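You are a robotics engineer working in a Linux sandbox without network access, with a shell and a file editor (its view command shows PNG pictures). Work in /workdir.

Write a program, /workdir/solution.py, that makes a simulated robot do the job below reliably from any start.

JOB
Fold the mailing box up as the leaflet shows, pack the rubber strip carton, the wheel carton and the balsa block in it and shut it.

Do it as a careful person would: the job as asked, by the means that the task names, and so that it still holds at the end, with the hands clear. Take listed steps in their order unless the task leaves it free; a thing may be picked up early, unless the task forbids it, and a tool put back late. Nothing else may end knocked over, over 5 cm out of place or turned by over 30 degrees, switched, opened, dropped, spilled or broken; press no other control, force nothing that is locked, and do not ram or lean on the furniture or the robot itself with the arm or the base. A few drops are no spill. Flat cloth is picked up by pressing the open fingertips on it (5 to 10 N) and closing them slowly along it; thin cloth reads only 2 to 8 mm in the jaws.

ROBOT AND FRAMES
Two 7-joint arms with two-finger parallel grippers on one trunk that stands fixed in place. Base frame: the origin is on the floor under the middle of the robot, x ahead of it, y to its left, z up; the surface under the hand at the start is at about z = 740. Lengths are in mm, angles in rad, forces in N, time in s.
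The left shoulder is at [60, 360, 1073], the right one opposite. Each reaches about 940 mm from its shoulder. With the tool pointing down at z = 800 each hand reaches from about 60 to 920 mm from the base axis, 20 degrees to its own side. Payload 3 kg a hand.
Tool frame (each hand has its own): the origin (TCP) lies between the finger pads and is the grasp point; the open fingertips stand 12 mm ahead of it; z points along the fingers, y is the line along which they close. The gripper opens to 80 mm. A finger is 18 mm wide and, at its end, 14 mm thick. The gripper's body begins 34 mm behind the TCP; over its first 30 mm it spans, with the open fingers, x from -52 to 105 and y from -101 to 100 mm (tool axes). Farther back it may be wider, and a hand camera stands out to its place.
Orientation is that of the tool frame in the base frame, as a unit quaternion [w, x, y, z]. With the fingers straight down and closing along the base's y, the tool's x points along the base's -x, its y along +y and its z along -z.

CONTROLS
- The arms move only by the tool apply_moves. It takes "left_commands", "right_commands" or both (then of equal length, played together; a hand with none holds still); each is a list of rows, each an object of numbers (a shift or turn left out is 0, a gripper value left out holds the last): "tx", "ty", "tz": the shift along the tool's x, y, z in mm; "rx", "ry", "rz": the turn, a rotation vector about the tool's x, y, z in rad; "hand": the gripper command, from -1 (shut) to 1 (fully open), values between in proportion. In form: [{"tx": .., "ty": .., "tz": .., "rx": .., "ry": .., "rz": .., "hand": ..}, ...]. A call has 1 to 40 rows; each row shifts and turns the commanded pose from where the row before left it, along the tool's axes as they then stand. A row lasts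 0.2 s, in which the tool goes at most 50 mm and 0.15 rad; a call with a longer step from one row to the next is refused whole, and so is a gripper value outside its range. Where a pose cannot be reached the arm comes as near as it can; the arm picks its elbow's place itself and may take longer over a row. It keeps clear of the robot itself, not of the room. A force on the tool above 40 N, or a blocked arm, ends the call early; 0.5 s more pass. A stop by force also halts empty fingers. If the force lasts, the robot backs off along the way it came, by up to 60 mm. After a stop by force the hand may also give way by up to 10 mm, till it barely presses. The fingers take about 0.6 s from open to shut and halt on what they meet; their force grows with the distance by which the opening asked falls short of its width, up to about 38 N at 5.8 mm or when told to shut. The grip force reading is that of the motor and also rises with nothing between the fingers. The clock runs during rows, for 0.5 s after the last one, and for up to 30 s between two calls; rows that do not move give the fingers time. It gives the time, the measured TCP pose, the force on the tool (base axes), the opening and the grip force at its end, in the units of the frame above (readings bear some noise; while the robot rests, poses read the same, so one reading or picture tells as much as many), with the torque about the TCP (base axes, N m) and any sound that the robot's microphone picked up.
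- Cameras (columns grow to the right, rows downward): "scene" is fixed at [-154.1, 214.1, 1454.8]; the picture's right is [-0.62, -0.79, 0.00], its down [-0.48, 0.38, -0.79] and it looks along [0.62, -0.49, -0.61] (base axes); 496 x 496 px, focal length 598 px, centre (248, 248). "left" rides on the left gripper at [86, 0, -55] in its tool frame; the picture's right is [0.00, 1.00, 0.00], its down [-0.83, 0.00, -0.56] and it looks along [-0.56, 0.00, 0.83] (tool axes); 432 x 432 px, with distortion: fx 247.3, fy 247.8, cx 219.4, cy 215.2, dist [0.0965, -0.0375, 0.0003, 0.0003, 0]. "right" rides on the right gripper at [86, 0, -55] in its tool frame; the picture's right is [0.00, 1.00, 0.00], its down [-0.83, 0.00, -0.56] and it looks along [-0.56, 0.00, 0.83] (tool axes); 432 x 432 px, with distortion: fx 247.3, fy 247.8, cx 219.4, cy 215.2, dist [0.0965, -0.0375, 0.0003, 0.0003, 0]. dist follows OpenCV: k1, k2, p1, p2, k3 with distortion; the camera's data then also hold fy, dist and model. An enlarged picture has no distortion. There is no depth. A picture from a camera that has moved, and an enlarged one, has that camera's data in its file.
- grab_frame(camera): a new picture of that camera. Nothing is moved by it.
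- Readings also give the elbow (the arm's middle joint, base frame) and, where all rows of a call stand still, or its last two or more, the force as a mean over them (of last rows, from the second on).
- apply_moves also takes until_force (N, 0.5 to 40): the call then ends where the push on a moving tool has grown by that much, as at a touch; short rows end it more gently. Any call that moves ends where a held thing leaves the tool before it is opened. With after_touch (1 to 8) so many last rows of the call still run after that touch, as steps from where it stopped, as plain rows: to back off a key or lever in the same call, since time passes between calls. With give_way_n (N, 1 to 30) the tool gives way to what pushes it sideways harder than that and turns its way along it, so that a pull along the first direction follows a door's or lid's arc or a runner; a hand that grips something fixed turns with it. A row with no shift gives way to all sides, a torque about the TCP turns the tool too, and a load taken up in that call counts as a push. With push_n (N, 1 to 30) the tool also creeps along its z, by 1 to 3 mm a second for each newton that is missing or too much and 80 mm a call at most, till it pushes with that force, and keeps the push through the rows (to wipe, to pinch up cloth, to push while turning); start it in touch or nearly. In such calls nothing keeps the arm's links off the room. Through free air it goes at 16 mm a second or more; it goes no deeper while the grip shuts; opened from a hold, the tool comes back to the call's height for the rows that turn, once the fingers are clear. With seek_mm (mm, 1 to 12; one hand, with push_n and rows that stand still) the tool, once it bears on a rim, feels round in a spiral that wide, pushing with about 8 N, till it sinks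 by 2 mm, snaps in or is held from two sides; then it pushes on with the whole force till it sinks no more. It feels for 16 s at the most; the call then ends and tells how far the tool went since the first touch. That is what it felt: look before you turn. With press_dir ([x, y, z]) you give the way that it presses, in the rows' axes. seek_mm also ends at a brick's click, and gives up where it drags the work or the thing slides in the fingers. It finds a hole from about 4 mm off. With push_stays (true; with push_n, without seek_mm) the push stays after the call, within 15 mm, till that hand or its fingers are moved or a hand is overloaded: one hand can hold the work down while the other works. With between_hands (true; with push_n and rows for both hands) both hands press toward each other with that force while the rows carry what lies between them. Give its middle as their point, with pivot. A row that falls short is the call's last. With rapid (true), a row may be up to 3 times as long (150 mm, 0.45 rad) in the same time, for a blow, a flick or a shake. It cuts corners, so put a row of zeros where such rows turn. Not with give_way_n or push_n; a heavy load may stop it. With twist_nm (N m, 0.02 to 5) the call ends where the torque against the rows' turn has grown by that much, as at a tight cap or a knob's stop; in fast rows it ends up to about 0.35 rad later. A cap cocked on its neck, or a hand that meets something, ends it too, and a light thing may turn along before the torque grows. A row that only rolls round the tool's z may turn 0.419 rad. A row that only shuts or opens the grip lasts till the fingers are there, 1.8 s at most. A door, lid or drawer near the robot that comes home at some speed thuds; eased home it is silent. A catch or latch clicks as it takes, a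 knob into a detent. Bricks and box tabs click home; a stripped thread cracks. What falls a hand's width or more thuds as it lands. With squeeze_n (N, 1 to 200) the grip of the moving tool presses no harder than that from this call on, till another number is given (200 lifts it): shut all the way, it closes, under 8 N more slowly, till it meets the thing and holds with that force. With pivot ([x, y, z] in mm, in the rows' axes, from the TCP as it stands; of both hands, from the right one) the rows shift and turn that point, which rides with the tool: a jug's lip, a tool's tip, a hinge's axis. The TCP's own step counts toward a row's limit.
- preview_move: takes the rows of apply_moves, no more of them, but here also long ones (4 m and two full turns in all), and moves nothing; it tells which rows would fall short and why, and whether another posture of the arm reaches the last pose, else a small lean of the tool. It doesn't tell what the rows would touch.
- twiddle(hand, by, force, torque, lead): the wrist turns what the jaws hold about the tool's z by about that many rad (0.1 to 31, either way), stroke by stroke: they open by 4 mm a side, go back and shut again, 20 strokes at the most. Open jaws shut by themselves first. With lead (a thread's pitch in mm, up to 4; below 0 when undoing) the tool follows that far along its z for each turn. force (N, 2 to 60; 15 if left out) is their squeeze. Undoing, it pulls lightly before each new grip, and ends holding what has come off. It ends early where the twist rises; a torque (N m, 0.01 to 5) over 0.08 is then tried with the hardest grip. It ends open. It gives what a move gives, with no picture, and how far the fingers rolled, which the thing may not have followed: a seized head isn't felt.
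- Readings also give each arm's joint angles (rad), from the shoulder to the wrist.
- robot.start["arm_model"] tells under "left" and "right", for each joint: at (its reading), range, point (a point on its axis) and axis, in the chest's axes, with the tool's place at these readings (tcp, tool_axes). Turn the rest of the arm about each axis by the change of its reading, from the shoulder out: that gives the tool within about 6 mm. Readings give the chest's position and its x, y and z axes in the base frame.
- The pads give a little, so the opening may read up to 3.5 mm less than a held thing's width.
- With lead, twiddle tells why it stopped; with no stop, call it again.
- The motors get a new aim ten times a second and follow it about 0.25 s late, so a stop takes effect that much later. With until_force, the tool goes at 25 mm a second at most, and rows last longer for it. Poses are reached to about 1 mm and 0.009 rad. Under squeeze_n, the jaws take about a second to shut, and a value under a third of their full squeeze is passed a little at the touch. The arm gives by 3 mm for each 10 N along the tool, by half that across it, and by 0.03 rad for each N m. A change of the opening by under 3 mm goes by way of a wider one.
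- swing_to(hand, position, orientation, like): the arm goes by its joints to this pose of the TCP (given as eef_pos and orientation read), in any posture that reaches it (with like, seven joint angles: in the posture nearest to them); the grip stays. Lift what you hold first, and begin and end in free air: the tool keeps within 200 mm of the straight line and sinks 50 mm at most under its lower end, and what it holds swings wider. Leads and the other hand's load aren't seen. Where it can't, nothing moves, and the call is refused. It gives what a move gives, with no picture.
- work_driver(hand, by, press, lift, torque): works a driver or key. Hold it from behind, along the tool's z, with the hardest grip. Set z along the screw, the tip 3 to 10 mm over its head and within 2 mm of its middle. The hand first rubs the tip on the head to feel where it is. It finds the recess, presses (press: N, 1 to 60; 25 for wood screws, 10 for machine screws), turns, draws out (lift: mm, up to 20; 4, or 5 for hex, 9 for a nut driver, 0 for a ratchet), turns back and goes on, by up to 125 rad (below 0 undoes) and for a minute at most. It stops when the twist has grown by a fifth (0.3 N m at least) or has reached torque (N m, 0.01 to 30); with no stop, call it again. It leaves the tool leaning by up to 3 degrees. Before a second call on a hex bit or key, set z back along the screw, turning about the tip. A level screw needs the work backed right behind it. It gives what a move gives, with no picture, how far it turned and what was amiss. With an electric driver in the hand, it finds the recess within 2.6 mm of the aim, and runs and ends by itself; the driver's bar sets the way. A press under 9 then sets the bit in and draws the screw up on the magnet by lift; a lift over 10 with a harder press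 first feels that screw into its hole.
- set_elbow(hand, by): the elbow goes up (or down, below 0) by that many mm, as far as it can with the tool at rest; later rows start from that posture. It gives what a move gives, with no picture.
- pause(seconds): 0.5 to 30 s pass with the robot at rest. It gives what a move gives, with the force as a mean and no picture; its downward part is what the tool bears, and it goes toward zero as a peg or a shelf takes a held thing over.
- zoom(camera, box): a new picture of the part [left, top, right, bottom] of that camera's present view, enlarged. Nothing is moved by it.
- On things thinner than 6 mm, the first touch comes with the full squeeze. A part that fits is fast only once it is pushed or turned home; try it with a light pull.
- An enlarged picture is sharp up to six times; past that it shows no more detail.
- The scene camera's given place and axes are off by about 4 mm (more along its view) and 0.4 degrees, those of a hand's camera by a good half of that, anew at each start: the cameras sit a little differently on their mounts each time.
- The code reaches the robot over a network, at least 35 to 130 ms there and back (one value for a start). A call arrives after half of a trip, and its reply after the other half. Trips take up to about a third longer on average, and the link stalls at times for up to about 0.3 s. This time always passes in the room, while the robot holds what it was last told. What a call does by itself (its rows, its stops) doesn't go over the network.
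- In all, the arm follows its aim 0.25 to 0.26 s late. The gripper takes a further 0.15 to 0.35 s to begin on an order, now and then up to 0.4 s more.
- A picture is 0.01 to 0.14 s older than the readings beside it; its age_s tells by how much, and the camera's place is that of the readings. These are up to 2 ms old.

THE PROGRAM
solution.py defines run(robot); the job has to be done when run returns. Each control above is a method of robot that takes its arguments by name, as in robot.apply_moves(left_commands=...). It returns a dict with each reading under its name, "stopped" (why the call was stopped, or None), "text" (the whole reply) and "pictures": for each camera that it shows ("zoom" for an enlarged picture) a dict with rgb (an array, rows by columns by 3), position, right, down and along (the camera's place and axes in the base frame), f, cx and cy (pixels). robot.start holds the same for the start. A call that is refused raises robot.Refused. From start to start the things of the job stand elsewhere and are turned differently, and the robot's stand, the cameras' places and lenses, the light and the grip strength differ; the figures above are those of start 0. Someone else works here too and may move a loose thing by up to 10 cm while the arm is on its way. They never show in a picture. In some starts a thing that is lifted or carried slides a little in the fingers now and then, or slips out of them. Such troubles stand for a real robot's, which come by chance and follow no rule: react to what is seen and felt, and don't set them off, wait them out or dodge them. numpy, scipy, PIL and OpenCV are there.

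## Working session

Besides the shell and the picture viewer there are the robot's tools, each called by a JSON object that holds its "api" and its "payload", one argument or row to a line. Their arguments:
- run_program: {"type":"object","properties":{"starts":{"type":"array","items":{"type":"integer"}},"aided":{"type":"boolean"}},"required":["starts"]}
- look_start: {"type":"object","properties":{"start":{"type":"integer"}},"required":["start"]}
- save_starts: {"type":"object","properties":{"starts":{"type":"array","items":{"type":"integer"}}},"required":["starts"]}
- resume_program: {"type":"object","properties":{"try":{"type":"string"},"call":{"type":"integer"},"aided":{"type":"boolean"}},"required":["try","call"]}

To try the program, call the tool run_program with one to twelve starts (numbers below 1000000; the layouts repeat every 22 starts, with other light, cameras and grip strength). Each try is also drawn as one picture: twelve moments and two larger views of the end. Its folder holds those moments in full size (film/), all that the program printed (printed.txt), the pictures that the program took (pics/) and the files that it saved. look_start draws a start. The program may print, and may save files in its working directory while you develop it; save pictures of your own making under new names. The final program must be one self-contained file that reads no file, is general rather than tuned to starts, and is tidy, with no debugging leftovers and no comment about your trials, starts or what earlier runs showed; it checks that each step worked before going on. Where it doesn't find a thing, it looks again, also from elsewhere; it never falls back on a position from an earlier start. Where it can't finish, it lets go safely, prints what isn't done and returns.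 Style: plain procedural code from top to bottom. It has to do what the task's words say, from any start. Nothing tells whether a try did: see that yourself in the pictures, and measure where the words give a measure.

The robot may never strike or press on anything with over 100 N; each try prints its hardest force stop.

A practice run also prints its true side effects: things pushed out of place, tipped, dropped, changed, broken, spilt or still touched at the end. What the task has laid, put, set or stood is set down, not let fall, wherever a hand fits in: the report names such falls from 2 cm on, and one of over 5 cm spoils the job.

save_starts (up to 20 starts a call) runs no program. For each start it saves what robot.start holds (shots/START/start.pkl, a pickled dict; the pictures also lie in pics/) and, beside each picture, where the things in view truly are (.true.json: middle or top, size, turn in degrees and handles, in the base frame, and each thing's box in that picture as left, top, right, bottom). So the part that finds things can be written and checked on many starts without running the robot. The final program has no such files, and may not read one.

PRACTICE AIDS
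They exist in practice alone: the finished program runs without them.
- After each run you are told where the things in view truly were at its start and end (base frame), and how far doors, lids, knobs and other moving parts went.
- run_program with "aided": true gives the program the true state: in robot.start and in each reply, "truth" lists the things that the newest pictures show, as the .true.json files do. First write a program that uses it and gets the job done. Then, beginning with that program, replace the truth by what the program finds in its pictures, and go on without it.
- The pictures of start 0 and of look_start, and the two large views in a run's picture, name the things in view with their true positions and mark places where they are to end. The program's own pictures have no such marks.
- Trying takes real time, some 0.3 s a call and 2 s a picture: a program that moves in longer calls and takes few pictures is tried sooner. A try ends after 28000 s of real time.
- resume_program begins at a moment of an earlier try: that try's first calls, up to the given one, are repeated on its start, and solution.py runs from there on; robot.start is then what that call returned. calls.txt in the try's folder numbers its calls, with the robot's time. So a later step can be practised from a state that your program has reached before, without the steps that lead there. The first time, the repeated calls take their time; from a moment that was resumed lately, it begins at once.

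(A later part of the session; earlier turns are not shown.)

```bash
cd /workdir/src; cat k_fold.py l_pack.py m_lid.py n_run.py
```

```text
# ---------------------------------------------------------------- folding the sides, ears, wings and flap

def length_of(name):
    """From a panel's crease to its far edge."""
    _, crease, outward, outline = PANELS[name]
    return ((np.array(outline) - crease) @ heading(outward)[:2]).max()


def edge_pose(name, work, out, height):
    """Shut fingertips at a height, their face at a distance outward of a panel's crease."""
    _, crease, outward, _ = PANELS[name]
    way = heading(outward)
    point = vec(*crease, height) + work["at"] * abs(heading(outward + 90)) + (out + half_width(work["rotation"], way)) * way
    return tips_at(point, work["rotation"])


def pushing_pose(name, work, angle):
    """Where the fingers stand when they have pushed a panel round to an angle."""
    if name in EARS.values():
        sx, sy = next(key for key in EARS if EARS[key] == name)
        rotation, shift = panel_frames(dict(S["angles"], **{name: angle}))[name]
        fingers = work["rotation"]
        away = -panel_frames(dict(S["angles"], **{name: max(angle, 20)}))[name][0][:, 2] * [1, 1, 0]
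        corner = sum(half * fingers[:, k] * np.clip(3 * fingers[:, k] @ away, -1, 1) for k, half in ((0, 9), (1, 13.3)))
        return tips_at(rotation @ vec(124 * sx, 108.6 * sy, 0) + shift + corner * [1, 1, 0], fingers)
    length = length_of(name)
    if angle > 90:
        return edge_pose(name, work, (length - 11) * cos(angle) - 0.5 * sin(angle), 1.5 + (length - 11) * sin(angle) + 0.5 * cos(angle))
    return edge_pose(name, work, length * cos(angle) + 1.5 * sin(angle) - np.interp(angle, [40, 60, 90], [6, 3, 2]),
                     max(length * sin(angle) - np.interp(angle, [40, 60, 90], [7, 10, 11]), 2))


def fold_options(name):
    """The ways to push a panel round with one hand while the other holds the box down."""
    (x, y), outward = PANELS[name][1:3]
    if name in EARS.values():
        works = [dict(rotation=tool(camera, lean, camera + 180), cost=1.5 * lean) for camera in (90, -90, 0, 180) for lean in (0, 20)]
        holds = (press_options([(0, -0.8 * y)]) + press_options([(0, 148 if y < 0 else -105)], cost=5)
                 + press_options([(0, 245)], cost=20))
    elif name in SIDES.values():
        works = [dict(at=at, rotation=tool(camera), cost=15 * (camera % 180 == 0)) for at in (-62, 62) for camera in (90, -90, outward + 180)]
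        holds = press_options([(-x / 8, -52), (-x / 8, 52)], width=44) + press_options([(-0.6 * x, -58), (-0.6 * x, 58)], cost=25)
    elif name in WINGS.values():
        works = [dict(at=181, rotation=tool(-90)), dict(at=243, rotation=tool(90))]
        holds = (press_options([(-x / 4, 245)], [90], lean=25, toward=90) + press_options([(-0.63 * x, 255)], [90], cost=10)
                 + press_options([(-0.63 * x, 168)], [-90], cost=10) + press_options([(-0.63 * x, 152)], [-90], cost=30))
    else:
        works = [dict(at=at, rotation=tool(camera)) for at in (-58, 58) for camera in (90, 90 - 90 * np.sign(at))]
        holds = sum((press_options([(at, 185)], [90 - 90 * np.sign(at)]) + press_options([(at, 163)], [-90], cost=25) for at in (-58, 58)), [])
    for work in works:
        first = pushing_pose(name, work, -22) if name in EARS.values() else edge_pose(name, work, length_of(name) + 13, 1)
        hover = raised(first, TABLE + HOVER + TIP - first[0][2])
        work.update(poses=[hover, first, pushing_pose(name, work, 90), pushing_pose(name, work, 155)], spare=[name])
    return works, holds


def feel_edge(name, work, length):
    """Slides the fingertips in just above the table till they bear on a panel's edge.

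    Gives the edge's distance from the crease and the fingertips' height, or None if no edge lies there.
    """
    hand, way = work["hand"], heading(PANELS[name][2])
    move(hand, [edge_pose(name, work, length + 13, 60), edge_pose(name, work, length + 13, 4)], grip=0)
    move(hand, [edge_pose(name, work, length + 9, 2.5)], step=3)
    height = 1.2 - 0.7 * (tips_of(hand)[2] - 2.5)
    for out in np.arange(length + 3, length - 14, -4):
        move(hand, [edge_pose(name, work, out, height)], step=2.5)
        if force_on(hand) @ way > 3.5:
            found = out + (pose_of(hand)[0] - S["aim"][hand][0]) @ frame()[1] @ way
            return np.clip(found, length - 4, length + 3), height
        height += 0.6 * (1.2 - tips_of(hand)[2])
    return None


def raise_edge(name, work):
    """Lifts a panel by its edge, if it lies flat, so that it stays up far enough for the fingers to get behind it."""
    hand = work["hand"]
    for bite in (6.5, 8, 8):
        felt = feel_edge(name, work, length_of(name))
        if felt is None:
            return
        length, height = felt
        arc = [edge_pose(name, work, (length - bite) * cos(angle), (length - bite + 3) * sin(angle) + height)
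               for angle in (0, 3, 7, 13, 20, 27, 34, 42)]
        move(hand, arc[:6], step=5)
        if force_on(hand) @ heading(PANELS[name][2]) > 2.5:
            move(hand, arc[6:] + [edge_pose(name, work, length + 4, length / 2), edge_pose(name, work, length + 6, 5)], step=9)
            move(hand, [edge_pose(name, work, length + 3, height + 1), edge_pose(name, work, length - 3, height + 1)], step=3)
            return
        move(hand, [edge_pose(name, work, length + 13, length / 2)], step=12)
    raise RuntimeError(f"the {name} slips off the fingers")


def stand_up(name, over, least):
    """Folds a panel well past upright, so that it springs back to no less than the least angle."""
    chosen = work, hold = get_ready(fold_options, name)
    hand, begin = work["hand"], -22 if name in EARS.values() else 14
    glance(chosen)
    press(hold)
    if name in EARS.values():
        move(hand, [raised(pushing_pose(name, work, begin), 50), pushing_pose(name, work, begin)], grip=0)
    else:
        raise_edge(name, work)
    if S["angles"][name] > 45 and name not in SIDES.values():      # a side that goes further over bends its ears back
        over = min(over + 5 * S["failures"], 176)
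    move(hand, [pushing_pose(name, work, angle) for angle in np.r_[begin:50:7, 50:over - 6:13]], step=12)
    move(hand, [pushing_pose(name, work, over)], step=3)
    call("pause", seconds=10)
    move(hand, [pushing_pose(name, work, angle) for angle in (130, 105, 80, 62)], step=20)
    S["angles"][name] = 45.0
    lift(hand)
    lift(hold["hand"])
    S["angles"][name] = standing_angle(find_box(), name)
    if S["angles"][name] < least:
        raise RuntimeError(f"the {name} does not stay up")


# ---------------------------------------------------------------- rolling the front wall

def roll_point(front, top, inner, along):
    """A point along the inner wall, outward of the front crease and up, with the three creases at these angles."""
    angles = np.cumsum([front, top, inner])
    return vec(45, 6.7, along) @ np.c_[cos(angles), sin(angles)] + [0, 1.5]


def jaw_pose(work, out, height, width=0, lean=0):
    """Jaws that close across the front wall, the inner finger's far face at a distance outward of the front crease."""
    rotation = turn(heading(0), lean) @ work["rotation"]
    return tips_at(vec(work["at"], -79 - out, height) - (width / 2 + 13.3) * turn(heading(0), lean)[:, 1], rotation)


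def roll_options():
    works = [dict(at=at, rotation=tool(camera), cost=abs(at) / 2, spare=["front wall", "wall top", "inner wall"])
             for at in (-25, -5, 5, 25) for camera in (0, 180)]
    for work in works:
        work["poses"] = [jaw_pose(work, 109, HOVER), jaw_pose(work, 109, 1), jaw_pose(work, 0, 85, 44), jaw_pose(work, -40, 6, 44)]
    return works, [pinch_option(sx, 50, tool(90, 15, 90), spare=[SIDES[sx]]) for sx in SIDES]


def raise_front_wall(work):
    """Lifts the front wall by its edge and lets it settle, then gets behind it and opens the jaws under its edge."""
    hand = work["hand"]
    shapes = (0, 0, 0), (2, 1, 1), (5, 2, 1), (9, 3, 2), (16, 5, 4), (28, 9, 7), (42, 13, 10), (54, 16, 12)
    bites = vec((4.5, 0), (4.5, 0), (4.5, 0), (4, 0.5), (3.5, 2), (3, 4), (2.5, 5.5), (2.5, 6.5))
    for harder in (0, 1.5, 2.5):
        length, height = feel_edge("front wall", work, 95.5) or (95.5, 2.0)
        edge = np.array([roll_point(*shape, length - 51.7) for shape in shapes])
        move(hand, [jaw_pose(work, *point) for point in edge - bites + [-harder, height - 1.8]], step=9)
        move(hand, [jaw_pose(work, *point) for point in (edge[6] - [0, 7], edge[5] - [0, 7], (length + 3, edge[4, 1]), (length + 3, 16))], step=20)
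        move(hand, [jaw_pose(work, *point) for point in edge[4:] - [2, 11]], step=14)
        move(hand, [S["aim"][hand]], grip=44, rest=6)
        if np.linalg.norm(force_on(hand)) > 2.2:
            return
    raise RuntimeError("the front wall slips off the fingers")


def roll_front_wall():
    """Brings the front wall up, rolls its top and the inner wall over the ears and presses the tabs home."""
    chosen = work, hold = get_ready(roll_options)
    hand, clicks = work["hand"], S["clicks"]
    glance(chosen)
    pinch(hold)
    bear_down(hold["hand"], 22)
    raise_front_wall(work)
    S["angles"].update({"front wall": 52.0, "wall top": 55.0, "inner wall": 34.0})
    shapes = (77, 20, 10, 34), (81, 35, 13, 33), (83, 52, 16, 32), (85, 66, 22, 32), (86, 76, 30, 32)
    move(hand, [jaw_pose(work, *roll_point(*shape), 44, lean) for shape, lean in zip(shapes, (4, 4, 0, 0, -4))], step=8)
    move(hand, [jaw_pose(work, out, up, 44) for out, up in ((-37, 34), (-39, 27), (-40, 18), (-40, 6))], step=6)
    move(hand, [jaw_pose(work, -16.3, 6)], step=2, grip=0, rest=5)
    if not 5 < width_of(hand) < 12:
        raise RuntimeError("the inner wall did not fold down")
    set_grip(hand, 30)
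    move(hand, [jaw_pose(work, -16.3, 60)])
    move(hand, [jaw_pose(work, -16.3, 52)], grip=0, rest=3)
    move(hand, [jaw_pose(work, -16.3, 41.5)], step=2, rest=2)
    lift(hand)
    set_grip(hold["hand"], 30)
    lift(hold["hand"])
    if S["clicks"] == clicks:
        raise RuntimeError("the tabs did not click home")
    S["angles"].update({"front wall": 89.0, "wall top": 87.0, "inner wall": 94.0})
    S["angles"].update(dict.fromkeys([*SIDES.values(), EARS[-1, -1], EARS[1, -1]], 89.0))


# ---------------------------------------------------------------- packing

GRASP = 7.0                 # fingertip height at which a thing is taken
CARRY = 56.0                # how far it is lifted to pass over the box's walls


def between(start, end, share):
    return start[0] + share * (end[0] - start[0]), start[1] @ Rotation.from_rotvec(share * rotation_vector(start[1].T @ end[1])).as_matrix()


def transfer_option(name, rotation, place, final, height, **more):
    """A way to take a thing with the tool turned so in the thing's frame, and to set it down at a place and level."""
    point = vec(0, 0, GRASP + half_width(rotation, UP))
    grasp, put = tips_at(point, rotation, S["things"][name]), tips_at(point + final * UP, rotation, place)
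    way = [between(raised(grasp, height), raised(put, height - final), share) for share in (0, 0.33, 0.67, 1)]
    turned = np.degrees(np.linalg.norm(rotation_vector(grasp[1].T @ put[1])))
    poses = [raised(grasp, HOVER), grasp, *way, put]
    return [dict(more, poses=poses, point=point, rotation=rotation, place=place, height=height, cost=more.get("cost", 0) + turned / 10)] * int(turned < 160)


def pack_options(name):
    place = vec(*to_base(THINGS[name][1])[:2], S["box"][2] + THINGS[name][1][2])
    return sum((transfer_option(name, tool(camera), place + [0, 0, yaw], CARD, CARRY, spare=[name, "bottom"])
                for camera in (0, 180) for yaw in (0, 180)), []), None


def fetch_options(name, place):
    """Ways to move a thing on the table; the hand may lean to reach far, and may span a short thing's length."""
    cameras = (0, 180, 90, -90) if THINGS[name][0][0] < 72 else (0, 180, 25, -25, 155, -155)
    return sum((transfer_option(name, tool(camera, lean, camera + 180), place, 0, 34, spare=[name], cost=lean + 20 * (camera % 180 != 0))
                for camera in cameras for lean in (0, 18, 30)), []), None


def places_for_thing(name):
    """Free places near a thing, the handiest first."""
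    now = S["things"][name]
    places = now + np.stack(np.meshgrid(np.arange(-240, 241, 15), np.arange(-240, 241, 15), [-45, 0, 45]), -1).reshape(-1, 3)
    free = distance_from(taken_cells(set(S["things"]) - {name}) | draw_box(S["box"]))
    places = places[(map_at(free, places) > 55) & (map_at(S["table"], places) > 48)]
    reach = np.min([np.hypot(places[:, 0] - 60, places[:, 1] - 360 * side) for side in SIDE.values()], 0)
    cost = np.linalg.norm((places - now) * [1, 1, 0.5], axis=1) + 3 * np.maximum(reach - 720, 0)
    return best_places(places, cost + 2 * np.maximum(80 - map_at(free, places), 0) + 2 * np.maximum(150 - map_at(S["clutter"][-1][1], places), 0), now)


def transfer(name, work):
    """Takes the thing under the hovering hand and sets it down at the option's place."""
    hand, before, put = work["hand"], S["things"][name], work["poses"][-1]
    place = search_thing(name, [take_picture(hand)], before, 160, 2)
    if place is None:
        find_thing(name, [look_from(before[:2], 440, BASE)])
        raise RuntimeError(f"the {name} is not where it was")
    place[2] = before[2] + (place[2] - before[2] + 90) % 180 - 90
    S["things"][name] = place
    if np.linalg.norm(place - before) > 20:
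        raise RuntimeError(f"the {name} has moved")
    width = THINGS[name][0][int(abs(work["rotation"][1, 1]) > 0.5)]
    grasp = tips_at(work["point"], work["rotation"], place)
    move(hand, [raised(grasp, 28)], grip=min(width + 20 + 40 * abs(work["rotation"][0, 1]), 80))
    if move(hand, [grasp], step=5, until_force=5):
        raise RuntimeError(f"the fingers met something beside the {name}")
    set_grip(hand, 0)
    if abs(width_of(hand) - width + 1.5) > 4:
        raise RuntimeError(f"the {name} is not between the fingers")
    move(hand, [raised(grasp, work["height"]), work["poses"][-2]], step=30)
    move(hand, [raised(put, 14)], step=15)
    if width_of(hand) < width - 6:
        raise RuntimeError(f"the {name} has slipped out")
    move(hand, [raised(put, -5)], step=3, until_force=3)
    set_grip(hand, min(width + 6, 80))
    lift(hand)
    S["things"][name] = work["place"]


def pack(name):
    """Packs a thing. One that an upright hand cannot take where it lies is first moved to a handier place."""
    here = S["things"][name]
    for place in places_for_thing(name) if choose(*pack_options(name)) is None else []:
        way = choose(*fetch_options(name, place))
        S["things"][name] = place
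        suits = way and choose(*pack_options(name))
        S["things"][name] = here
        if suits:
            go(way)
            transfer(name, way[0])
            break
    transfer(name, get_ready(pack_options, name)[0])
    del S["things"][name]
    S["packed"].append(name)


# ---------------------------------------------------------------- the lid

# The angles of the back wall and of the lid as they go round together, and how far the fingers bite in.
LID_WAY = [(0, 6, 4), (2, 10, 5), (7, 13, 5), (14, 16, 5), (24, 18, 4), (36, 22, 3), (45, 28, 2), (54, 36, 1), (62, 44, 0), (68, 50, 0),
           (74, 58, 0), (79, 65, 0), (83, 73, 0), (85, 80, 0), (87, 86, 0), (89, 91, 0)]
LID_HELD = 9                # for so many of them the other hand holds the box


def lid_pose(work, back, lid, bite=0):
    """Where the fingers stand when they have pushed the lid's far end round so far."""
    out, height, angle = 45 * (cos(back) - 1), 1.5 + 45 * sin(back), back + lid
    if angle > 90:
        return edge_pose("lid", work, out + 135 * cos(angle) + 1.5 * sin(angle) - bite, height + 135 * sin(angle) - 1.5 * cos(angle))
    return edge_pose("lid", work, out + 148 * cos(angle) + 1.5 - bite, max(height + 148 * sin(angle) - 13, 3))


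def lid_options():
    works = [dict(at=at, rotation=tool(camera), cost=abs(at) / 3, spare=list(PANELS), held=5) for at in (-30, 0, 30) for camera in (90, -90)]
    for work in works:
        work["poses"] = [edge_pose("lid", work, 161, height) for height in (HOVER, 1)] + [lid_pose(work, *LID_WAY[k]) for k in (4, 6, LID_HELD - 1, 11, -1)]
    holds = [pinch_option(sx, -40, tool(-90, 20, -90), spare=list(PANELS)) for sx in SIDES]
    for hold in holds:
        hold["poses"][0] = tips_at(hold["point"] + [0, -130, 90], hold["rotation"])
    return works, holds


def shut_lid():
    """Brings the back wall and the lid up and over, so that the wings and the flap go in, and presses the lid down."""
    chosen = work, hold = get_ready(lid_options)
    hand = work["hand"]
    glance(chosen)
    pinch(hold)
    bear_down(hold["hand"], 18)
    raise_edge("lid", work)
    for way in LID_WAY[:LID_HELD]:
        move(hand, [lid_pose(work, *way)], step=12)
    set_grip(hold["hand"], 24)
    move(hold["hand"], [tips_at(hold["point"] + [0, -10, 36], hold["rotation"]), hold["poses"][0]])
    for way in LID_WAY[LID_HELD:]:
        move(hand, [lid_pose(work, *way)], step=6)
    bear_down(hand, 10)
    call("pause", seconds=10)
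    for by in (3, 3, 6, 20):
        move(hand, [raised(S["aim"][hand], by)], step=5)
    lift(hand, 200)
    call("pause", seconds=10)
    look_from(vec(0, 0), 400)


# ---------------------------------------------------------------- the job

def job_steps():
    """The steps in the leaflet's order; the side that the arms reach where the blank lies comes first."""
    sides = sorted(SIDES.values(), key=lambda name: choose(*fold_options(name)) is None)
    return ([(f"fold up the {name}", stand_up, name, 139, 66) for name in sides]
            + [(f"fold in the {name}", stand_up, name, 156 + 6 * sy, 84 + 6 * sy) for (_, sy), name in EARS.items()]
            + [("roll in the front wall", roll_front_wall)]
            + [(f"pack the {name}", pack, name) for name in THINGS]
            + [(f"crease the {name}", stand_up, name, 157, 86) for name in WINGS.values()]
            + [("crease the flap", stand_up, "flap", 170, 95), ("shut the lid", shut_lid)])


def attempt(title, step, *arguments):
    """Does a step, and after a mishap backs off, looks again and repeats it. Tells whether it got done."""
    for failures in range(5):
        S["failures"] = failures
        try:
            if failures:
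                back_off()
                if step is not survey:
                    find_box()
            step(*arguments)
            return True
        except (RuntimeError, S["robot"].Refused) as mishap:
            print(f"{title}: {mishap}")
    return False


def withdraw():
    back_off()
    go(choose([{"poses": [PARK["left"]], "hand": "left"}]))


def run(robot):
    S.update(robot=robot, readings=dict(robot.start), clicks=0, box=None, things={}, packed=[], barred=set(),
             angles=dict.fromkeys(PANELS, 0.0), mounts={hand: np.zeros(6) for hand in SIDE}, clutter=[(275, np.zeros(MAP_SHAPE))])
    S["aim"] = {hand: pose_of(hand) for hand in SIDE}
    steps = job_steps() if attempt("find the box and the things", survey) else [("the whole job", None)]
    while steps and steps[0][1] and attempt(*steps[0]):
        steps.pop(0)
    try:
        withdraw()
    except (RuntimeError, robot.Refused) as mishap:
        print(f"withdraw the hands: {mishap}")
    print("Not done: " + ", ".join(title for title, *_ in steps) if steps else "The box is packed and shut.")
```

```bash
cd /workdir/src; cat x_dev.py vp.py ed.py dry.py dry.sh fake.py; ls /workdir /workdir/runs | head -100; nproc
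```

```text
# ================================================================ development overlay
import pickle, base64, zlib, time, traceback
np.set_printoptions(precision=1, suppress=True, linewidth=200)
D = dict(n=0, T={}, pics=[], step=0, verbose=True, resume=None, stop=None)
SH = {'left side': 'LS', 'right side': 'RS', 'left front ear': 'LF', 'right front ear': 'RF', 'left back ear': 'LB', 'right back ear': 'RB',
      'front wall': 'FW', 'wall top': 'WT', 'inner wall': 'IW', 'back wall': 'BW', 'lid': 'LID', 'left lid wing': 'LW', 'right lid wing': 'RW', 'lid flap': 'FL'}
def log(*a):
    D.setdefault('log', []).append(f"[{D['n']} {S['readings']['t']:.0f}s] " + ' '.join(str(x) for x in a))
    open('log.txt', 'a').write(D['log'][-1] + '\n')
def angs():
    return ' '.join(f"{v}{D['T']['mailing box ' + k]['now']:.0f}" for k, v in SH.items() if 'mailing box ' + k in D['T'] and abs(D['T']['mailing box ' + k]['now']) > 1.5)
def boxerr():
    t = D['T'].get('mailing box')
    if t is None or S['box'] is None: return ''
    return f"box off {to_box(t['centre'])[:2]} yaw {t['yaw'] - S['box'][2]:.1f} z {t['centre'][2] - 741:.0f} tilt {t['tilt']}"
def short(o): return o['hand'][0] + (str(round(np.degrees(np.arctan2(*o['rotation'][1::-1, 0])))) + (f"@{o['at']}" if 'at' in o else '') + (f"@{o['point'][0]:.0f},{o['point'][1]:.0f}" if 'point' in o else '') if 'rotation' in o else '-')
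_call = call
def call(control, **a):
    try: r = _call(control, **a)
    except S['robot'].Refused as e:
        log('REFUSED', control, str(e)[:200]); raise
    D['n'] += 1
    for t in r.get('truth') or []: D['T'][t['name']] = t
    if r['stopped']: log('STOP', control, r['stopped'][:110])
    for line in r['text'].split('\n'):
        if 'heard' in line: log('SOUND', line[:100])
    if D['verbose'] and control in ('apply_moves', 'pause') and S['box'] is not None:
        h = next((k[:-9] for k in a if k.endswith('_commands')), D.get('h', 'left')); D['h'] = h
        log('   .', h[0], 'tips', tips_of(h), 'F', force_on(h), f'w {width_of(h):.1f}', '| other F', force_on(OTHER[h]), '|', angs(), '|', boxerr())
    return r
_take = take_picture
def take_picture(hand):
    p = dict(call("grab_frame", camera=hand)["pictures"][hand]); j = {arm: joints_of(arm) for arm in SIDE}
    D['pics'].append(dict(p, hand=hand, joints=j, n=D['n'], T=dict(D['T']), box=None if S['box'] is None else S['box'].copy(), angles=dict(S['angles']), mounts=dict(S['mounts']), things=dict(S['things'])))
    return prepare(p, hand, j)
_go = go
def go(options):
    if options: log('go', *[short(o) for o in options])
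    _go(options)
_fit = fit_box
def fit_box(pictures, **k):
    before = S['box'].copy(); ok = _fit(pictures, **k); log('fit', ok, S['fit'], 'moved', S['box'] - before, boxerr()); return ok
_sa = standing_angle
def standing_angle(picture, name):
    a = _sa(picture, name); log('angle', name, a, f"score {S['score']:.2f}", '|', angs()); return a
_st = search_thing
def search_thing(name, pictures, middle, reach, cell):
    p = _st(name, pictures, middle, reach, cell); t = D['T'].get(name)
    if p is not None or reach != 170: log('thing', name, p, f"score {S['score']:.2f}", '' if t is None or p is None else f"err {p[:2] - t['centre'][:2]} {(p[2] - t['yaw'] + 90) % 180 - 90:.0f}"); return p
_carry = carry
def carry(chosen, place):
    log('CARRY', S['box'], place); _carry(chosen, place)
_attempt = attempt
def attempt(title, step, *a):
    if D['stop'] is not None and D['step'] >= D['stop']: return False
    log('=====', D['step'], title); t0 = time.process_time()
    ok = _attempt(title, step, *a); D['step'] += 1
    log('done' if ok else 'FAILED', title, f'cpu {time.process_time() - t0:.0f}', angs(), boxerr())
    pickle.dump(dict(S={k: v for k, v in S.items() if k not in ('robot', 'readings')}, n=D['n'], step=D['step'], T=D['T'], done=D.setdefault('done', []) + [title]), open(f"state{D['step']:02d}.pkl", 'wb'))
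    D['done'].append(title)
    if step is survey: pickle.dump(dict(pics=D['pics'], T=D['T']), open('survey.pkl', 'wb'))
    return ok
_print = print
def print(*a):
    log('PRINT', *a); _print(f"[{D['n']}]", str(a[0])[:130] if 'Traceback' not in str(a[0]) and 'line' not in str(a[0]) else a[0], *a[1:])
_run = run
def run(robot):
    for t in robot.start.get('truth') or []: D['T'][t['name']] = t
    try:
        if D['resume'] is None: _run(robot)
        else:
            st = pickle.loads(zlib.decompress(base64.b64decode(D['resume'])))
            S.update(st['S'], robot=robot, readings=dict(robot.start)); D.update(n=st['n'], step=st['step'], T=st['T'], done=st['done'])
            if 'experiment' in globals(): experiment()
            else:
                steps = [s for s in job_steps() if s[0] not in D['done']]
                while steps and attempt(*steps[0]): steps.pop(0)
                withdraw(); print('left:', [s[0] for s in steps])
    except Exception:
        print(traceback.format_exc()[-900:])
    pickle.dump(D['pics'], open('pics.pkl', 'wb'))
    _print('t', S['readings']['t'], angs())
import sys; sys.path.insert(0,'/workdir/src')
exec(open('/workdir/src/vt.py').read())
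TN={'left wing':'left lid wing','right wing':'right lid wing','flap':'lid flap'}
def pics(run): return {p['n']:p for p in pickle.load(open(glob.glob(f'/workdir/runs/{run}')[0]+'/pics.pkl','rb'))}
def setup(p,true_box=False,true_angles=False):
    S.update(mounts=p['mounts'],angles=dict(p['angles']),things=dict(p['things']),box=None if p['box'] is None else p['box'].copy(),packed=[],barred=set())
    t=p['T'].get('mailing box')
    if true_box: S['box']=vec(*t['centre'][:2],t['yaw'])
    if true_angles:
        for k in PANELS:
            q=p['T'].get('mailing box '+TN.get(k,k))
            if q: S['angles'][k]=q['now']
    return prepare(p,p['hand'],p['joints'])
def overlay(p,P,k=2,edges=True):
    im=cv2.resize(p['rgb'],None,fx=k,fy=k,interpolation=cv2.INTER_CUBIC)
    if edges and S['box'] is not None:
        E=box_edges(); E=E[unhidden(P,E[:,0])]
        for e,q in zip(E,project(P,to_base(E[:,0]))): cv2.circle(im,tuple(np.round((q+.5)*k*16-8).astype(int)),int(1.2*16),(255,0,0) if e[2].any() else (0,0,255),-1,cv2.LINE_AA,4)
    cv2.putText(im,f"{p['n']} {p['hand']}",(5,20),0,0.7,(0,120,0),2); return im[:int(300*k)]
def state(run,k,n):
    st=pickle.load(open(f'/workdir/runs/{run}/state{k:02d}.pkl','rb')); S.update(st['S']); p=pics(run)[n]; S['readings']={}
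    for h in SIDE:
        F=link_frames(h,p['joints'][h])[7]; x,y,z,w=Rotation.from_matrix(F[:3,:3]).as_quat()
        S['readings'].update({h+'_joint angles':p['joints'][h],h+'_eef_pos':F[:3,3],h+'_orientation':[w,x,y,z]})
if __name__=='__main__' and len(sys.argv)>2:
    A=pics(sys.argv[1]); ims=[]
    for n in sys.argv[2:]:
        p=A[int(n)]; ims.append(overlay(p,setup(p,True),1.5))
    save([ims[i:i+2] for i in range(0,len(ims),2)])
def sub(f,a,b):
    f='/workdir/src/'+f; s=open(f).read(); assert s.count(a)==1,(f,a,s.count(a)); open(f,'w').write(s.replace(a,b))
def cut(f,a,b,new):
    f='/workdir/src/'+f; s=open(f).read(); i=s.index(a); j=len(s) if b is None else s.index(b,i); open(f,'w').write(s[:i]+new+s[j:])
import sys,time; sys.path.insert(0,'/workdir/src')
exec(open('/workdir/src/vt.py').read())
def go(c):
    if c is None: raise RuntimeError('infeasible')
def carry(way,place): print('\n    carry',way[0]['hand'][0],way[0]['sx'],place,end=' '); S['box']=place
def transfer(name,w):
    if w['height']<50: print('\n    fetch',S['things'][name],w['place'],short(w),w['cost'].round(),end=' ')
    S['things'][name]=w['place']
def short(o): return o['hand'][0]+str(round(np.degrees(np.arctan2(*o['rotation'][1::-1,0]))))+(f"@{o['at']}" if 'at' in o else '')+(f"@{o['point'][1]:.0f}" if 'point' in o else '') if 'rotation' in o else '-'
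for n in [int(a) for a in sys.argv[1:]] or LAY:
    d=load(n); S['box']=d['box']; t0=time.time()
    for name in THINGS:
        t=d['T'][name]; S['things'][name]=vec(*t['centre'][:2],t['yaw'])
    map_table(d['P']); print('\n==',n,S['box'],end=' ')
    for title,step,*a in job_steps():
        f={stand_up:fold_options,roll_front_wall:roll_options,pack:pack_options,shut_lid:globals().get('lid_options')}[step]
        if f is None: continue
        if step is pack:
            try: pack(*a); print(a[0][:2],end=' | ')
            except RuntimeError: print('\n    FAIL',title,S['things'].pop(a[0]),end=' '); S['packed'].append(a[0])
            continue
        try: w,h=get_ready(f,*a[:1]); print(''.join(x[0] for x in title.split()[-3:] if x not in('the','up','in')),short(w),short(h),end=' | ')
        except RuntimeError: print('\n    FAIL',title,S['things'].get(a[0]) if a else '',end=' ')
        if step is stand_up: S['angles'][a[0]]=a[1]
        if step is pack: del S['things'][a[0]]; S['packed'].append(a[0])
        if step is roll_front_wall: S["angles"].update({"front wall": 89.0, "wall top": 87.0, "inner wall": 94.0})
    print(round(time.time()-t0),'s',flush=True)
cd /workdir/src; export OMP_NUM_THREADS=1 OPENBLAS_NUM_THREADS=1; (python3 dry.py $1 > /tmp/d1.txt 2>&1 &  python3 dry.py $2 > /tmp/d2.txt 2>&1; wait); cat /tmp/d1.txt /tmp/d2.txt
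# a kinematic stand-in for the robot, to try planning offline
import sys; sys.path.insert(0,'/workdir/dev')
from truths import *
class Fake:
    class Refused(Exception): pass
    def __init__(s,n,ns):
        s.start=start(n); s.ns=ns; s.r={k:v for k,v in s.start.items() if k!='pictures'}; s.start['truth']=list(truth(n).values()); s.n=0; s.log=[]
    def put(s,h,q):
        ns=s.ns; F=ns['link_frames'](h,q)[7]; x,y,z,w=ns['Rotation'].from_matrix(F[:3,:3]).as_quat()
        s.r.update({h+'_joint angles':list(q),h+'_eef_pos':list(F[:3,3]),h+'_orientation':[w,x,y,z]})
    def rep(s): return dict(s.r,stopped=None,text='',pictures={'left':{},'right':{}})
    def swing_to(s,hand,position,orientation,like): s.put(hand,np.array(like)); s.log.append(hand[0]); s.r['t']+=2; return s.rep()
    def grab_frame(s,camera): return s.rep()
    def apply_moves(s,**k):
        ns=s.ns
        for h in ('left','right'):
            q=np.array(s.r[h+'_joint angles']); F=ns['link_frames'](h,q)[7]; p,R=F[:3,3],F[:3,:3]
            for row in k.get(h+'_commands',[]):
                p=p+R@[row.get(a,0) for a in('tx','ty','tz')]; R=R@ns['Rotation'].from_rotvec([row.get(a,0) for a in('rx','ry','rz')]).as_matrix(); q,ok=ns['joints_for'](h,(p,R),q); s.r['t']+=0.2
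                if not ok: print('unreached',h,p)
            s.put(h,q)
        return s.rep()
/workdir:
dev
pics
runs
shots
solution.py
src
start0

/workdir/runs:
003_start16
004_start9
005_start9
006_start9
007_start9
008_start9
009_start9
010_start9
011_start9
012_start9
013_start9
014_start9
015_start9
016_start9
017_start9
018_start9
019_start9
020_start9
021_start11
021_start9
022_start9
023_start9
024_start9
025_start9
026_start9
027_start9
028_start9
029_start9
030_start9
031_start9
032_start9
033_start9
034_start9
035_start9
036_start9
037_start9
038_start9
039_start9
040_start9
041_start9
042_start9
043_start0
043_start17
043_start9
044_start1
044_start10
044_start11
044_start2
044_start3
044_start4
044_start5
044_start6
044_start7
044_start8
047_start0
047_start1
047_start9
048_start0
048_start13
048_start9
049_start0
049_start13
049_start2
049_start3
049_start9
2
```

```bash
cd /workdir/runs; for r in 048_start13 049_start0 049_start13 049_start9 049_start2 049_start3; do echo == $r; ls $r | tr '\n' ' '; echo; grep -E "=====|done|FAILED|PRINT|REFUSED" $r/log.txt | cut -c1-200 | tail -32; done
```

```text
== 048_start13
calls.txt film film.png log.txt pics pics.pkl printed.txt solution.py state01.pkl state02.pkl state03.pkl state04.pkl state05.pkl state06.pkl state07.pkl state08.pkl state09.pkl state10.pkl state11.pkl state12.pkl state13.pkl survey.pkl 
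[23 50s] ===== 1 fold up the left side
[48 107s] done fold up the left side cpu 3 LS79 box off [0.  0.5] yaw -0.4 z 0 tilt 0
[48 107s] ===== 2 fold up the right side
[75 163s] done fold up the right side cpu 2 LS79 RS81 box off [-0.3  1.4] yaw -0.2 z 0 tilt 0
[75 163s] ===== 3 fold in the left front ear
[93 207s] done fold in the left front ear cpu 2 LS74 RS81 LF88 box off [0.6 0.2] yaw -0.2 z 1 tilt 0
[93 207s] ===== 4 fold in the right front ear
[105 229s] PRINT fold in the right front ear: the left hand did not get through: stopped in row 17 (right hand): the force on the tool passed its limit at 40 N (the readings are from after the stop); 
[135 296s] done fold in the right front ear cpu 6 LS74 RS76 LF87 RF87 box off [-0.2 -0.2] yaw 0.0 z 1 tilt 0
[135 296s] ===== 5 fold in the left back ear
[154 342s] done fold in the left back ear cpu 3 LS73 RS76 LF87 RF87 LB93 box off [-0.7  0.7] yaw -0.0 z 1 tilt 0
[154 342s] ===== 6 fold in the right back ear
[174 388s] done fold in the right back ear cpu 2 LS73 RS74 LF87 RF86 LB93 RB93 box off [-0.4  1.5] yaw 0.0 z 0 tilt 0
[174 388s] ===== 7 roll in the front wall
[212 451s] done roll in the front wall cpu 4 LS89 RS90 LF90 RF90 LB93 RB93 FW89 WT83 IW96 box off [ 1.2 -1. ] yaw 0.2 z 0 tilt 0
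[212 451s] ===== 8 pack the rubber strip carton
[235 497s] done pack the rubber strip carton cpu 3 LS89 RS90 LF90 RF90 LB91 RB93 FW89 WT83 IW96 box off [ 1.2 -1. ] yaw 0.2 z 0 tilt 0
[235 497s] ===== 9 pack the wheel carton
[259 548s] done pack the wheel carton cpu 3 LS89 RS90 LF90 RF90 LB91 RB93 FW89 WT83 IW96 box off [ 1.2 -1. ] yaw 0.2 z 0 tilt 0
[259 548s] ===== 10 pack the balsa block
[271 572s] done pack the balsa block cpu 1 LS89 RS90 LF90 RF90 LB91 RB93 FW89 WT83 IW96 box off [ 2.3 -9.9] yaw 0.2 z 0 tilt 0
[271 572s] ===== 11 crease the left wing
[276 579s] PRINT crease the left wing: the box is not where it was
[307 643s] done crease the left wing cpu 3 LS89 RS90 LF90 RF90 LB91 RB88 FW89 WT83 IW96 LW89 box off [-0.5  0.2] yaw -0.0 z 0 tilt 0
[307 643s] ===== 12 crease the right wing
[311 648s] PRINT crease the right wing: the left hand did not get through: stopped in row 3 (left hand): the force on the tool passed its limit at 40 N (the readings are from after the stop); the comm
[318 657s] PRINT crease the right wing: the left hand did not get through: stopped in row 3 (left hand): the force on the tool passed its limit at 40 N (the readings are from after the stop); the comm
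[325 666s] PRINT crease the right wing: the left hand did not get through: stopped in row 3 (left hand): the force on the tool passed its limit at 40 N (the readings are from after the stop); the comm
[332 676s] PRINT crease the right wing: the left hand did not get through: stopped in row 3 (left hand): the force on the tool passed its limit at 40 N (the readings are from after the stop); the comm
[339 685s] PRINT crease the right wing: the left hand did not get through: stopped in row 3 (left hand): the force on the tool passed its limit at 40 N (the readings are from after the stop); the comm
[339 685s] FAILED crease the right wing cpu 8 LS89 RS90 LF90 RF90 LB91 RB88 FW89 WT83 IW96 LW89 box off [0.6 0.1] yaw -0.0 z 0 tilt 0
[341 689s] PRINT Not done: crease the right wing, crease the flap, shut the lid
== 049_start0
calls.txt film film.png log.txt pics pics.pkl printed.txt solution.py state01.pkl state02.pkl state03.pkl state04.pkl state05.pkl state06.pkl state07.pkl state08.pkl state09.pkl state10.pkl state11.pkl survey.pkl 
[0 0s] ===== 0 find the box and the things
[18 37s] done find the box and the things cpu 13  box off [ 0.2 -0.2] yaw 0.1 z 0 tilt 0
[18 37s] ===== 1 fold up the left side
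[42 93s] done fold up the left side cpu 3 LS79 box off [0.1 0.2] yaw 0.0 z 1 tilt 0
[42 93s] ===== 2 fold up the right side
[77 161s] done fold up the right side cpu 5 LS79 RS80 box off [-1.1  0.5] yaw 0.4 z 0 tilt 0
[77 161s] ===== 3 fold in the left front ear
[97 205s] PRINT fold in the left front ear: the right hand did not get through: stopped in row 18 (left hand): the force on the tool passed its limit at 40 N (the readings are from after the stop); th
[121 264s] done fold in the left front ear cpu 9 LS75 RS80 LF87 box off [0.3 0.3] yaw -0.3 z 1 tilt 0
[121 264s] ===== 4 fold in the right front ear
[140 310s] done fold in the right front ear cpu 2 LS75 RS76 LF87 RF88 box off [0.3 0.2] yaw -0.2 z 0 tilt 0
[140 310s] ===== 5 fold in the left back ear
[157 356s] done fold in the left back ear cpu 3 LS72 RS76 LF87 RF88 LB96 box off [-0.2 -0.6] yaw -0.5 z 1 tilt 0
[157 356s] ===== 6 fold in the right back ear
[175 400s] done fold in the right back ear cpu 3 LS72 RS74 LF85 RF86 LB96 RB94 box off [0.8 1.1] yaw -0.4 z 1 tilt 0
[175 400s] ===== 7 roll in the front wall
[223 489s] done roll in the front wall cpu 4 LS89 RS90 LF90 RF90 LB96 RB94 FW89 WT87 IW92 box off [0.3 0.3] yaw -0.6 z 1 tilt 0
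[223 489s] ===== 8 pack the rubber strip carton
[245 532s] done pack the rubber strip carton cpu 4 LS89 RS90 LF90 RF90 LB96 RB94 FW89 WT87 IW92 box off [-0.5  0.9] yaw -0.6 z 0 tilt 0
[245 532s] ===== 9 pack the wheel carton
[250 539s] PRINT pack the wheel carton: the wheel carton is not between the fingers
[258 558s] PRINT pack the wheel carton: the wheel carton has moved
[274 593s] done pack the wheel carton cpu 6 LS89 RS90 LF90 RF90 LB96 RB93 FW89 WT87 IW92 box off [0.5 0.4] yaw -0.2 z 0 tilt 0
[274 593s] ===== 10 pack the balsa block
[276 596s] PRINT pack the balsa block: the balsa block has moved
[283 614s] PRINT pack the balsa block: the balsa block has moved
[291 634s] PRINT pack the balsa block: the balsa block has moved
[299 653s] PRINT pack the balsa block: the balsa block has moved
[309 679s] PRINT pack the balsa block: the balsa block is not where it was
[309 679s] FAILED pack the balsa block cpu 8 LS89 RS90 LF90 RF90 LB95 RB93 FW89 WT87 IW92 box off [0.7 0.7] yaw -0.2 z 0 tilt 0
[310 685s] PRINT Not done: pack the balsa block, crease the left wing, crease the right wing, crease the flap, shut the lid
== 049_start13
calls.txt film film.png log.txt pics pics.pkl printed.txt solution.py state01.pkl state02.pkl state03.pkl state04.pkl state05.pkl state06.pkl state07.pkl state08.pkl survey.pkl 
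[0 0s] ===== 0 find the box and the things
[22 48s] done find the box and the things cpu 14  box off [-0.2  0.1] yaw -0.1 z 0 tilt 0
[22 48s] ===== 1 fold up the left side
[47 106s] done fold up the left side cpu 3 LS80 box off [-0.4 -0. ] yaw -0.2 z 0 tilt 0
[47 106s] ===== 2 fold up the right side
[72 160s] done fold up the right side cpu 2 LS80 RS80 box off [-0.2  0.4] yaw -0.1 z 0 tilt 0
[72 160s] ===== 3 fold in the left front ear
[90 206s] done fold in the left front ear cpu 3 LS75 RS80 LF88 box off [0.2 0.1] yaw 0.1 z 1 tilt 0
[90 206s] ===== 4 fold in the right front ear
[118 266s] done fold in the right front ear cpu 5 LS80 RS74 LF88 RF87 box off [-0.7 -1. ] yaw -0.2 z 1 tilt 0
[118 266s] ===== 5 fold in the left back ear
[137 312s] done fold in the left back ear cpu 3 LS73 RS74 LF85 RF86 LB95 box off [ 0.1 -0.2] yaw -0.2 z 1 tilt 0
[137 312s] ===== 6 fold in the right back ear
[156 358s] done fold in the right back ear cpu 3 LS73 RS75 LF85 RF83 LB95 RB95 box off [-0.   0.8] yaw -0.3 z 1 tilt 0
[156 358s] ===== 7 roll in the front wall
[186 410s] PRINT roll in the front wall: the right hand did not get through: stopped in row 6 (right hand): the force on the tool passed its limit at 49 N (the readings are from after the stop); the c
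[236 493s] PRINT roll in the front wall: the front wall slips off the fingers
[285 576s] PRINT roll in the front wall: the front wall slips off the fingers
[333 657s] PRINT roll in the front wall: the front wall slips off the fingers
[381 737s] PRINT roll in the front wall: the front wall slips off the fingers
[381 737s] FAILED roll in the front wall cpu 12 LS80 RS90 LF88 RF87 LB94 RB94 FW13 WT56 box off [ 1.3 -0.5] yaw -0.5 z 0 tilt 0
[387 750s] PRINT Not done: roll in the front wall, pack the rubber strip carton, pack the wheel carton, pack the balsa block, crease the left wing, crease the right wing, crease the flap, shut the lid
== 049_start9
calls.txt film film.png log.txt pics pics.pkl printed.txt solution.py state01.pkl state02.pkl state03.pkl state04.pkl state05.pkl state06.pkl state07.pkl state08.pkl survey.pkl 
[0 0s] ===== 0 find the box and the things
[22 46s] done find the box and the things cpu 13  box off [ 0.8 -0.3] yaw -0.1 z 0 tilt 0
[22 46s] ===== 1 fold up the left side
[47 102s] done fold up the left side cpu 3 LS78 box off [ 0.2 -0.8] yaw 0.3 z 1 tilt 0
[47 102s] ===== 2 fold up the right side
[92 180s] done fold up the right side cpu 5 LS78 RS75 box off [-0.2 -0.6] yaw -0.1 z 0 tilt 0
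[92 180s] ===== 3 fold in the left front ear
[110 220s] done fold in the left front ear cpu 2 LS75 RS75 LF88 box off [0.6 0. ] yaw 0.2 z 0 tilt 0
[110 220s] ===== 4 fold in the right front ear
[128 261s] done fold in the right front ear cpu 2 LS75 RS71 LF88 RF87 box off [-0.1 -0.8] yaw 0.0 z 1 tilt 0
[128 261s] ===== 5 fold in the left back ear
[146 306s] done fold in the left back ear cpu 3 LS71 RS71 LF88 RF87 LB94 box off [-0.4 -0.7] yaw -0.1 z 1 tilt 0
[146 306s] ===== 6 fold in the right back ear
[164 350s] done fold in the right back ear cpu 2 LS71 RS69 LF88 RF87 LB94 RB95 box off [-0.5 -0.8] yaw -0.1 z 1 tilt 0
[164 350s] ===== 7 roll in the front wall
[193 400s] PRINT roll in the front wall: the right hand did not get through: stopped in row 5 (right hand): the force on the tool passed its limit at 46 N (the readings are from after the stop); the c
[243 482s] PRINT roll in the front wall: the front wall slips off the fingers
[291 561s] PRINT roll in the front wall: the front wall slips off the fingers
[340 640s] PRINT roll in the front wall: the front wall slips off the fingers
[388 718s] PRINT roll in the front wall: the front wall slips off the fingers
[388 718s] FAILED roll in the front wall cpu 11 LS78 RS89 LF88 RF86 LB93 RB95 FW12 WT64 box off [ 0.7 -0.6] yaw -0.8 z 0 tilt 0
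[393 730s] PRINT Not done: roll in the front wall, pack the rubber strip carton, pack the wheel carton, pack the balsa block, crease the left wing, crease the right wing, crease the flap, shut the lid
== 049_start2
calls.txt film film.png log.txt pics pics.pkl printed.txt solution.py state01.pkl state02.pkl state03.pkl state04.pkl state05.pkl survey.pkl 
[0 0s] ===== 0 find the box and the things
[19 43s] done find the box and the things cpu 14  box off [0.5 0. ] yaw 0.3 z 0 tilt 0
[19 43s] ===== 1 fold up the left side
[44 101s] done fold up the left side cpu 3 LS80 box off [0.1 0.9] yaw -0.3 z 0 tilt 0
[44 101s] ===== 2 fold up the right side
[70 154s] done fold up the right side cpu 3 LS80 RS80 box off [1.4 1. ] yaw 0.1 z 0 tilt 0
[70 154s] ===== 3 fold in the left front ear
[88 197s] done fold in the left front ear cpu 2 LS78 RS80 LF86 box off [0.9 1.3] yaw 0.1 z 1 tilt 0
[88 197s] ===== 4 fold in the right front ear
[88 197s] PRINT fold in the right front ear: no safe way for the arms
[89 197s] PRINT fold in the right front ear: no safe way for the arms
[90 197s] PRINT fold in the right front ear: no safe way for the arms
[91 197s] PRINT fold in the right front ear: no safe way for the arms
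[92 197s] PRINT fold in the right front ear: no safe way for the arms
[92 197s] FAILED fold in the right front ear cpu 7 LS78 RS80 LF86 box off [0.2 0.5] yaw -0.0 z 1 tilt 0
[93 208s] PRINT Not done: fold in the right front ear, fold in the left back ear, fold in the right back ear, roll in the front wall, pack the rubber strip carton, pack the wheel carton, pack the bals
== 049_start3
calls.txt film film.png log.txt pics pics.pkl printed.txt solution.py state01.pkl state02.pkl state03.pkl state04.pkl state05.pkl state06.pkl state07.pkl state08.pkl survey.pkl 
[0 0s] ===== 0 find the box and the things
[20 45s] done find the box and the things cpu 13  box off [-0.2 -0.3] yaw -0.4 z 0 tilt 0
[20 45s] ===== 1 fold up the left side
[34 74s] PRINT fold up the left side: the left hand did not get through: stopped in row 3 (right hand): the force on the tool passed its limit at 40 N (the readings are from after the stop); the comma
[54 105s] PRINT fold up the left side: the left hand did not get through: stopped in row 3 (right hand): the force on the tool passed its limit at 40 N (the readings are from after the stop); the comm
[74 136s] PRINT fold up the left side: the left hand did not get through: stopped in row 3 (right hand): the force on the tool passed its limit at 40 N (the readings are from after the stop); the comm
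[94 167s] PRINT fold up the left side: the left hand did not get through: stopped in row 3 (right hand): the force on the tool passed its limit at 40 N (the readings are from after the stop); the comm
[124 227s] done fold up the left side cpu 14 LS78 box off [0.2 0. ] yaw -0.1 z 0 tilt 0
[124 227s] ===== 2 fold up the right side
[150 278s] done fold up the right side cpu 2 LS78 RS80 box off [0.3 0.1] yaw 0.2 z 1 tilt 0
[150 278s] ===== 3 fold in the left front ear
[167 320s] done fold in the left front ear cpu 3 LS74 RS80 LF88 box off [ 0.4 -1.2] yaw 0.3 z 0 tilt 0
[167 320s] ===== 4 fold in the right front ear
[197 382s] done fold in the right front ear cpu 7 LS78 RS75 LF88 RF88 box off [-0.  -0.7] yaw -0.1 z 0 tilt 0
[197 382s] ===== 5 fold in the left back ear
[197 382s] REFUSED swing_to it found no way there; nothing moved
[197 382s] PRINT fold in the left back ear: no safe way for the arms
[198 382s] REFUSED swing_to it found no way there; nothing moved
[198 382s] PRINT fold in the left back ear: no safe way for the arms
[219 434s] done fold in the left back ear cpu 9 LS72 RS75 LF88 RF88 LB92 box off [-0.3 -0.4] yaw -0.2 z 1 tilt 0
[219 434s] ===== 6 fold in the right back ear
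[237 478s] done fold in the right back ear cpu 3 LS72 RS74 LF88 RF88 LB92 RB94 box off [ 0.5 -0. ] yaw -0.1 z 1 tilt 0
[237 478s] ===== 7 roll in the front wall
[267 529s] PRINT roll in the front wall: the right hand did not get through: stopped in row 5 (right hand): the force on the tool passed its limit at 50 N (the readings are from after the stop); the c
[277 548s] PRINT roll in the front wall: the box is not where it was
[284 562s] PRINT roll in the front wall: the box is not where it was
[291 577s] PRINT roll in the front wall: the box is not where it was
[298 591s] PRINT roll in the front wall: the box is not where it was
[298 591s] FAILED roll in the front wall cpu 10 LS78 RS81 LF89 RF88 LB92 RB93 FW50 WT48 box off [ 0.2 34.8] yaw -0.5 z 0 tilt 0
[300 598s] PRINT Not done: roll in the front wall, pack the rubber strip carton, pack the wheel carton, pack the balsa block, crease the left wing, crease the right wing, crease the flap, shut the lid
```

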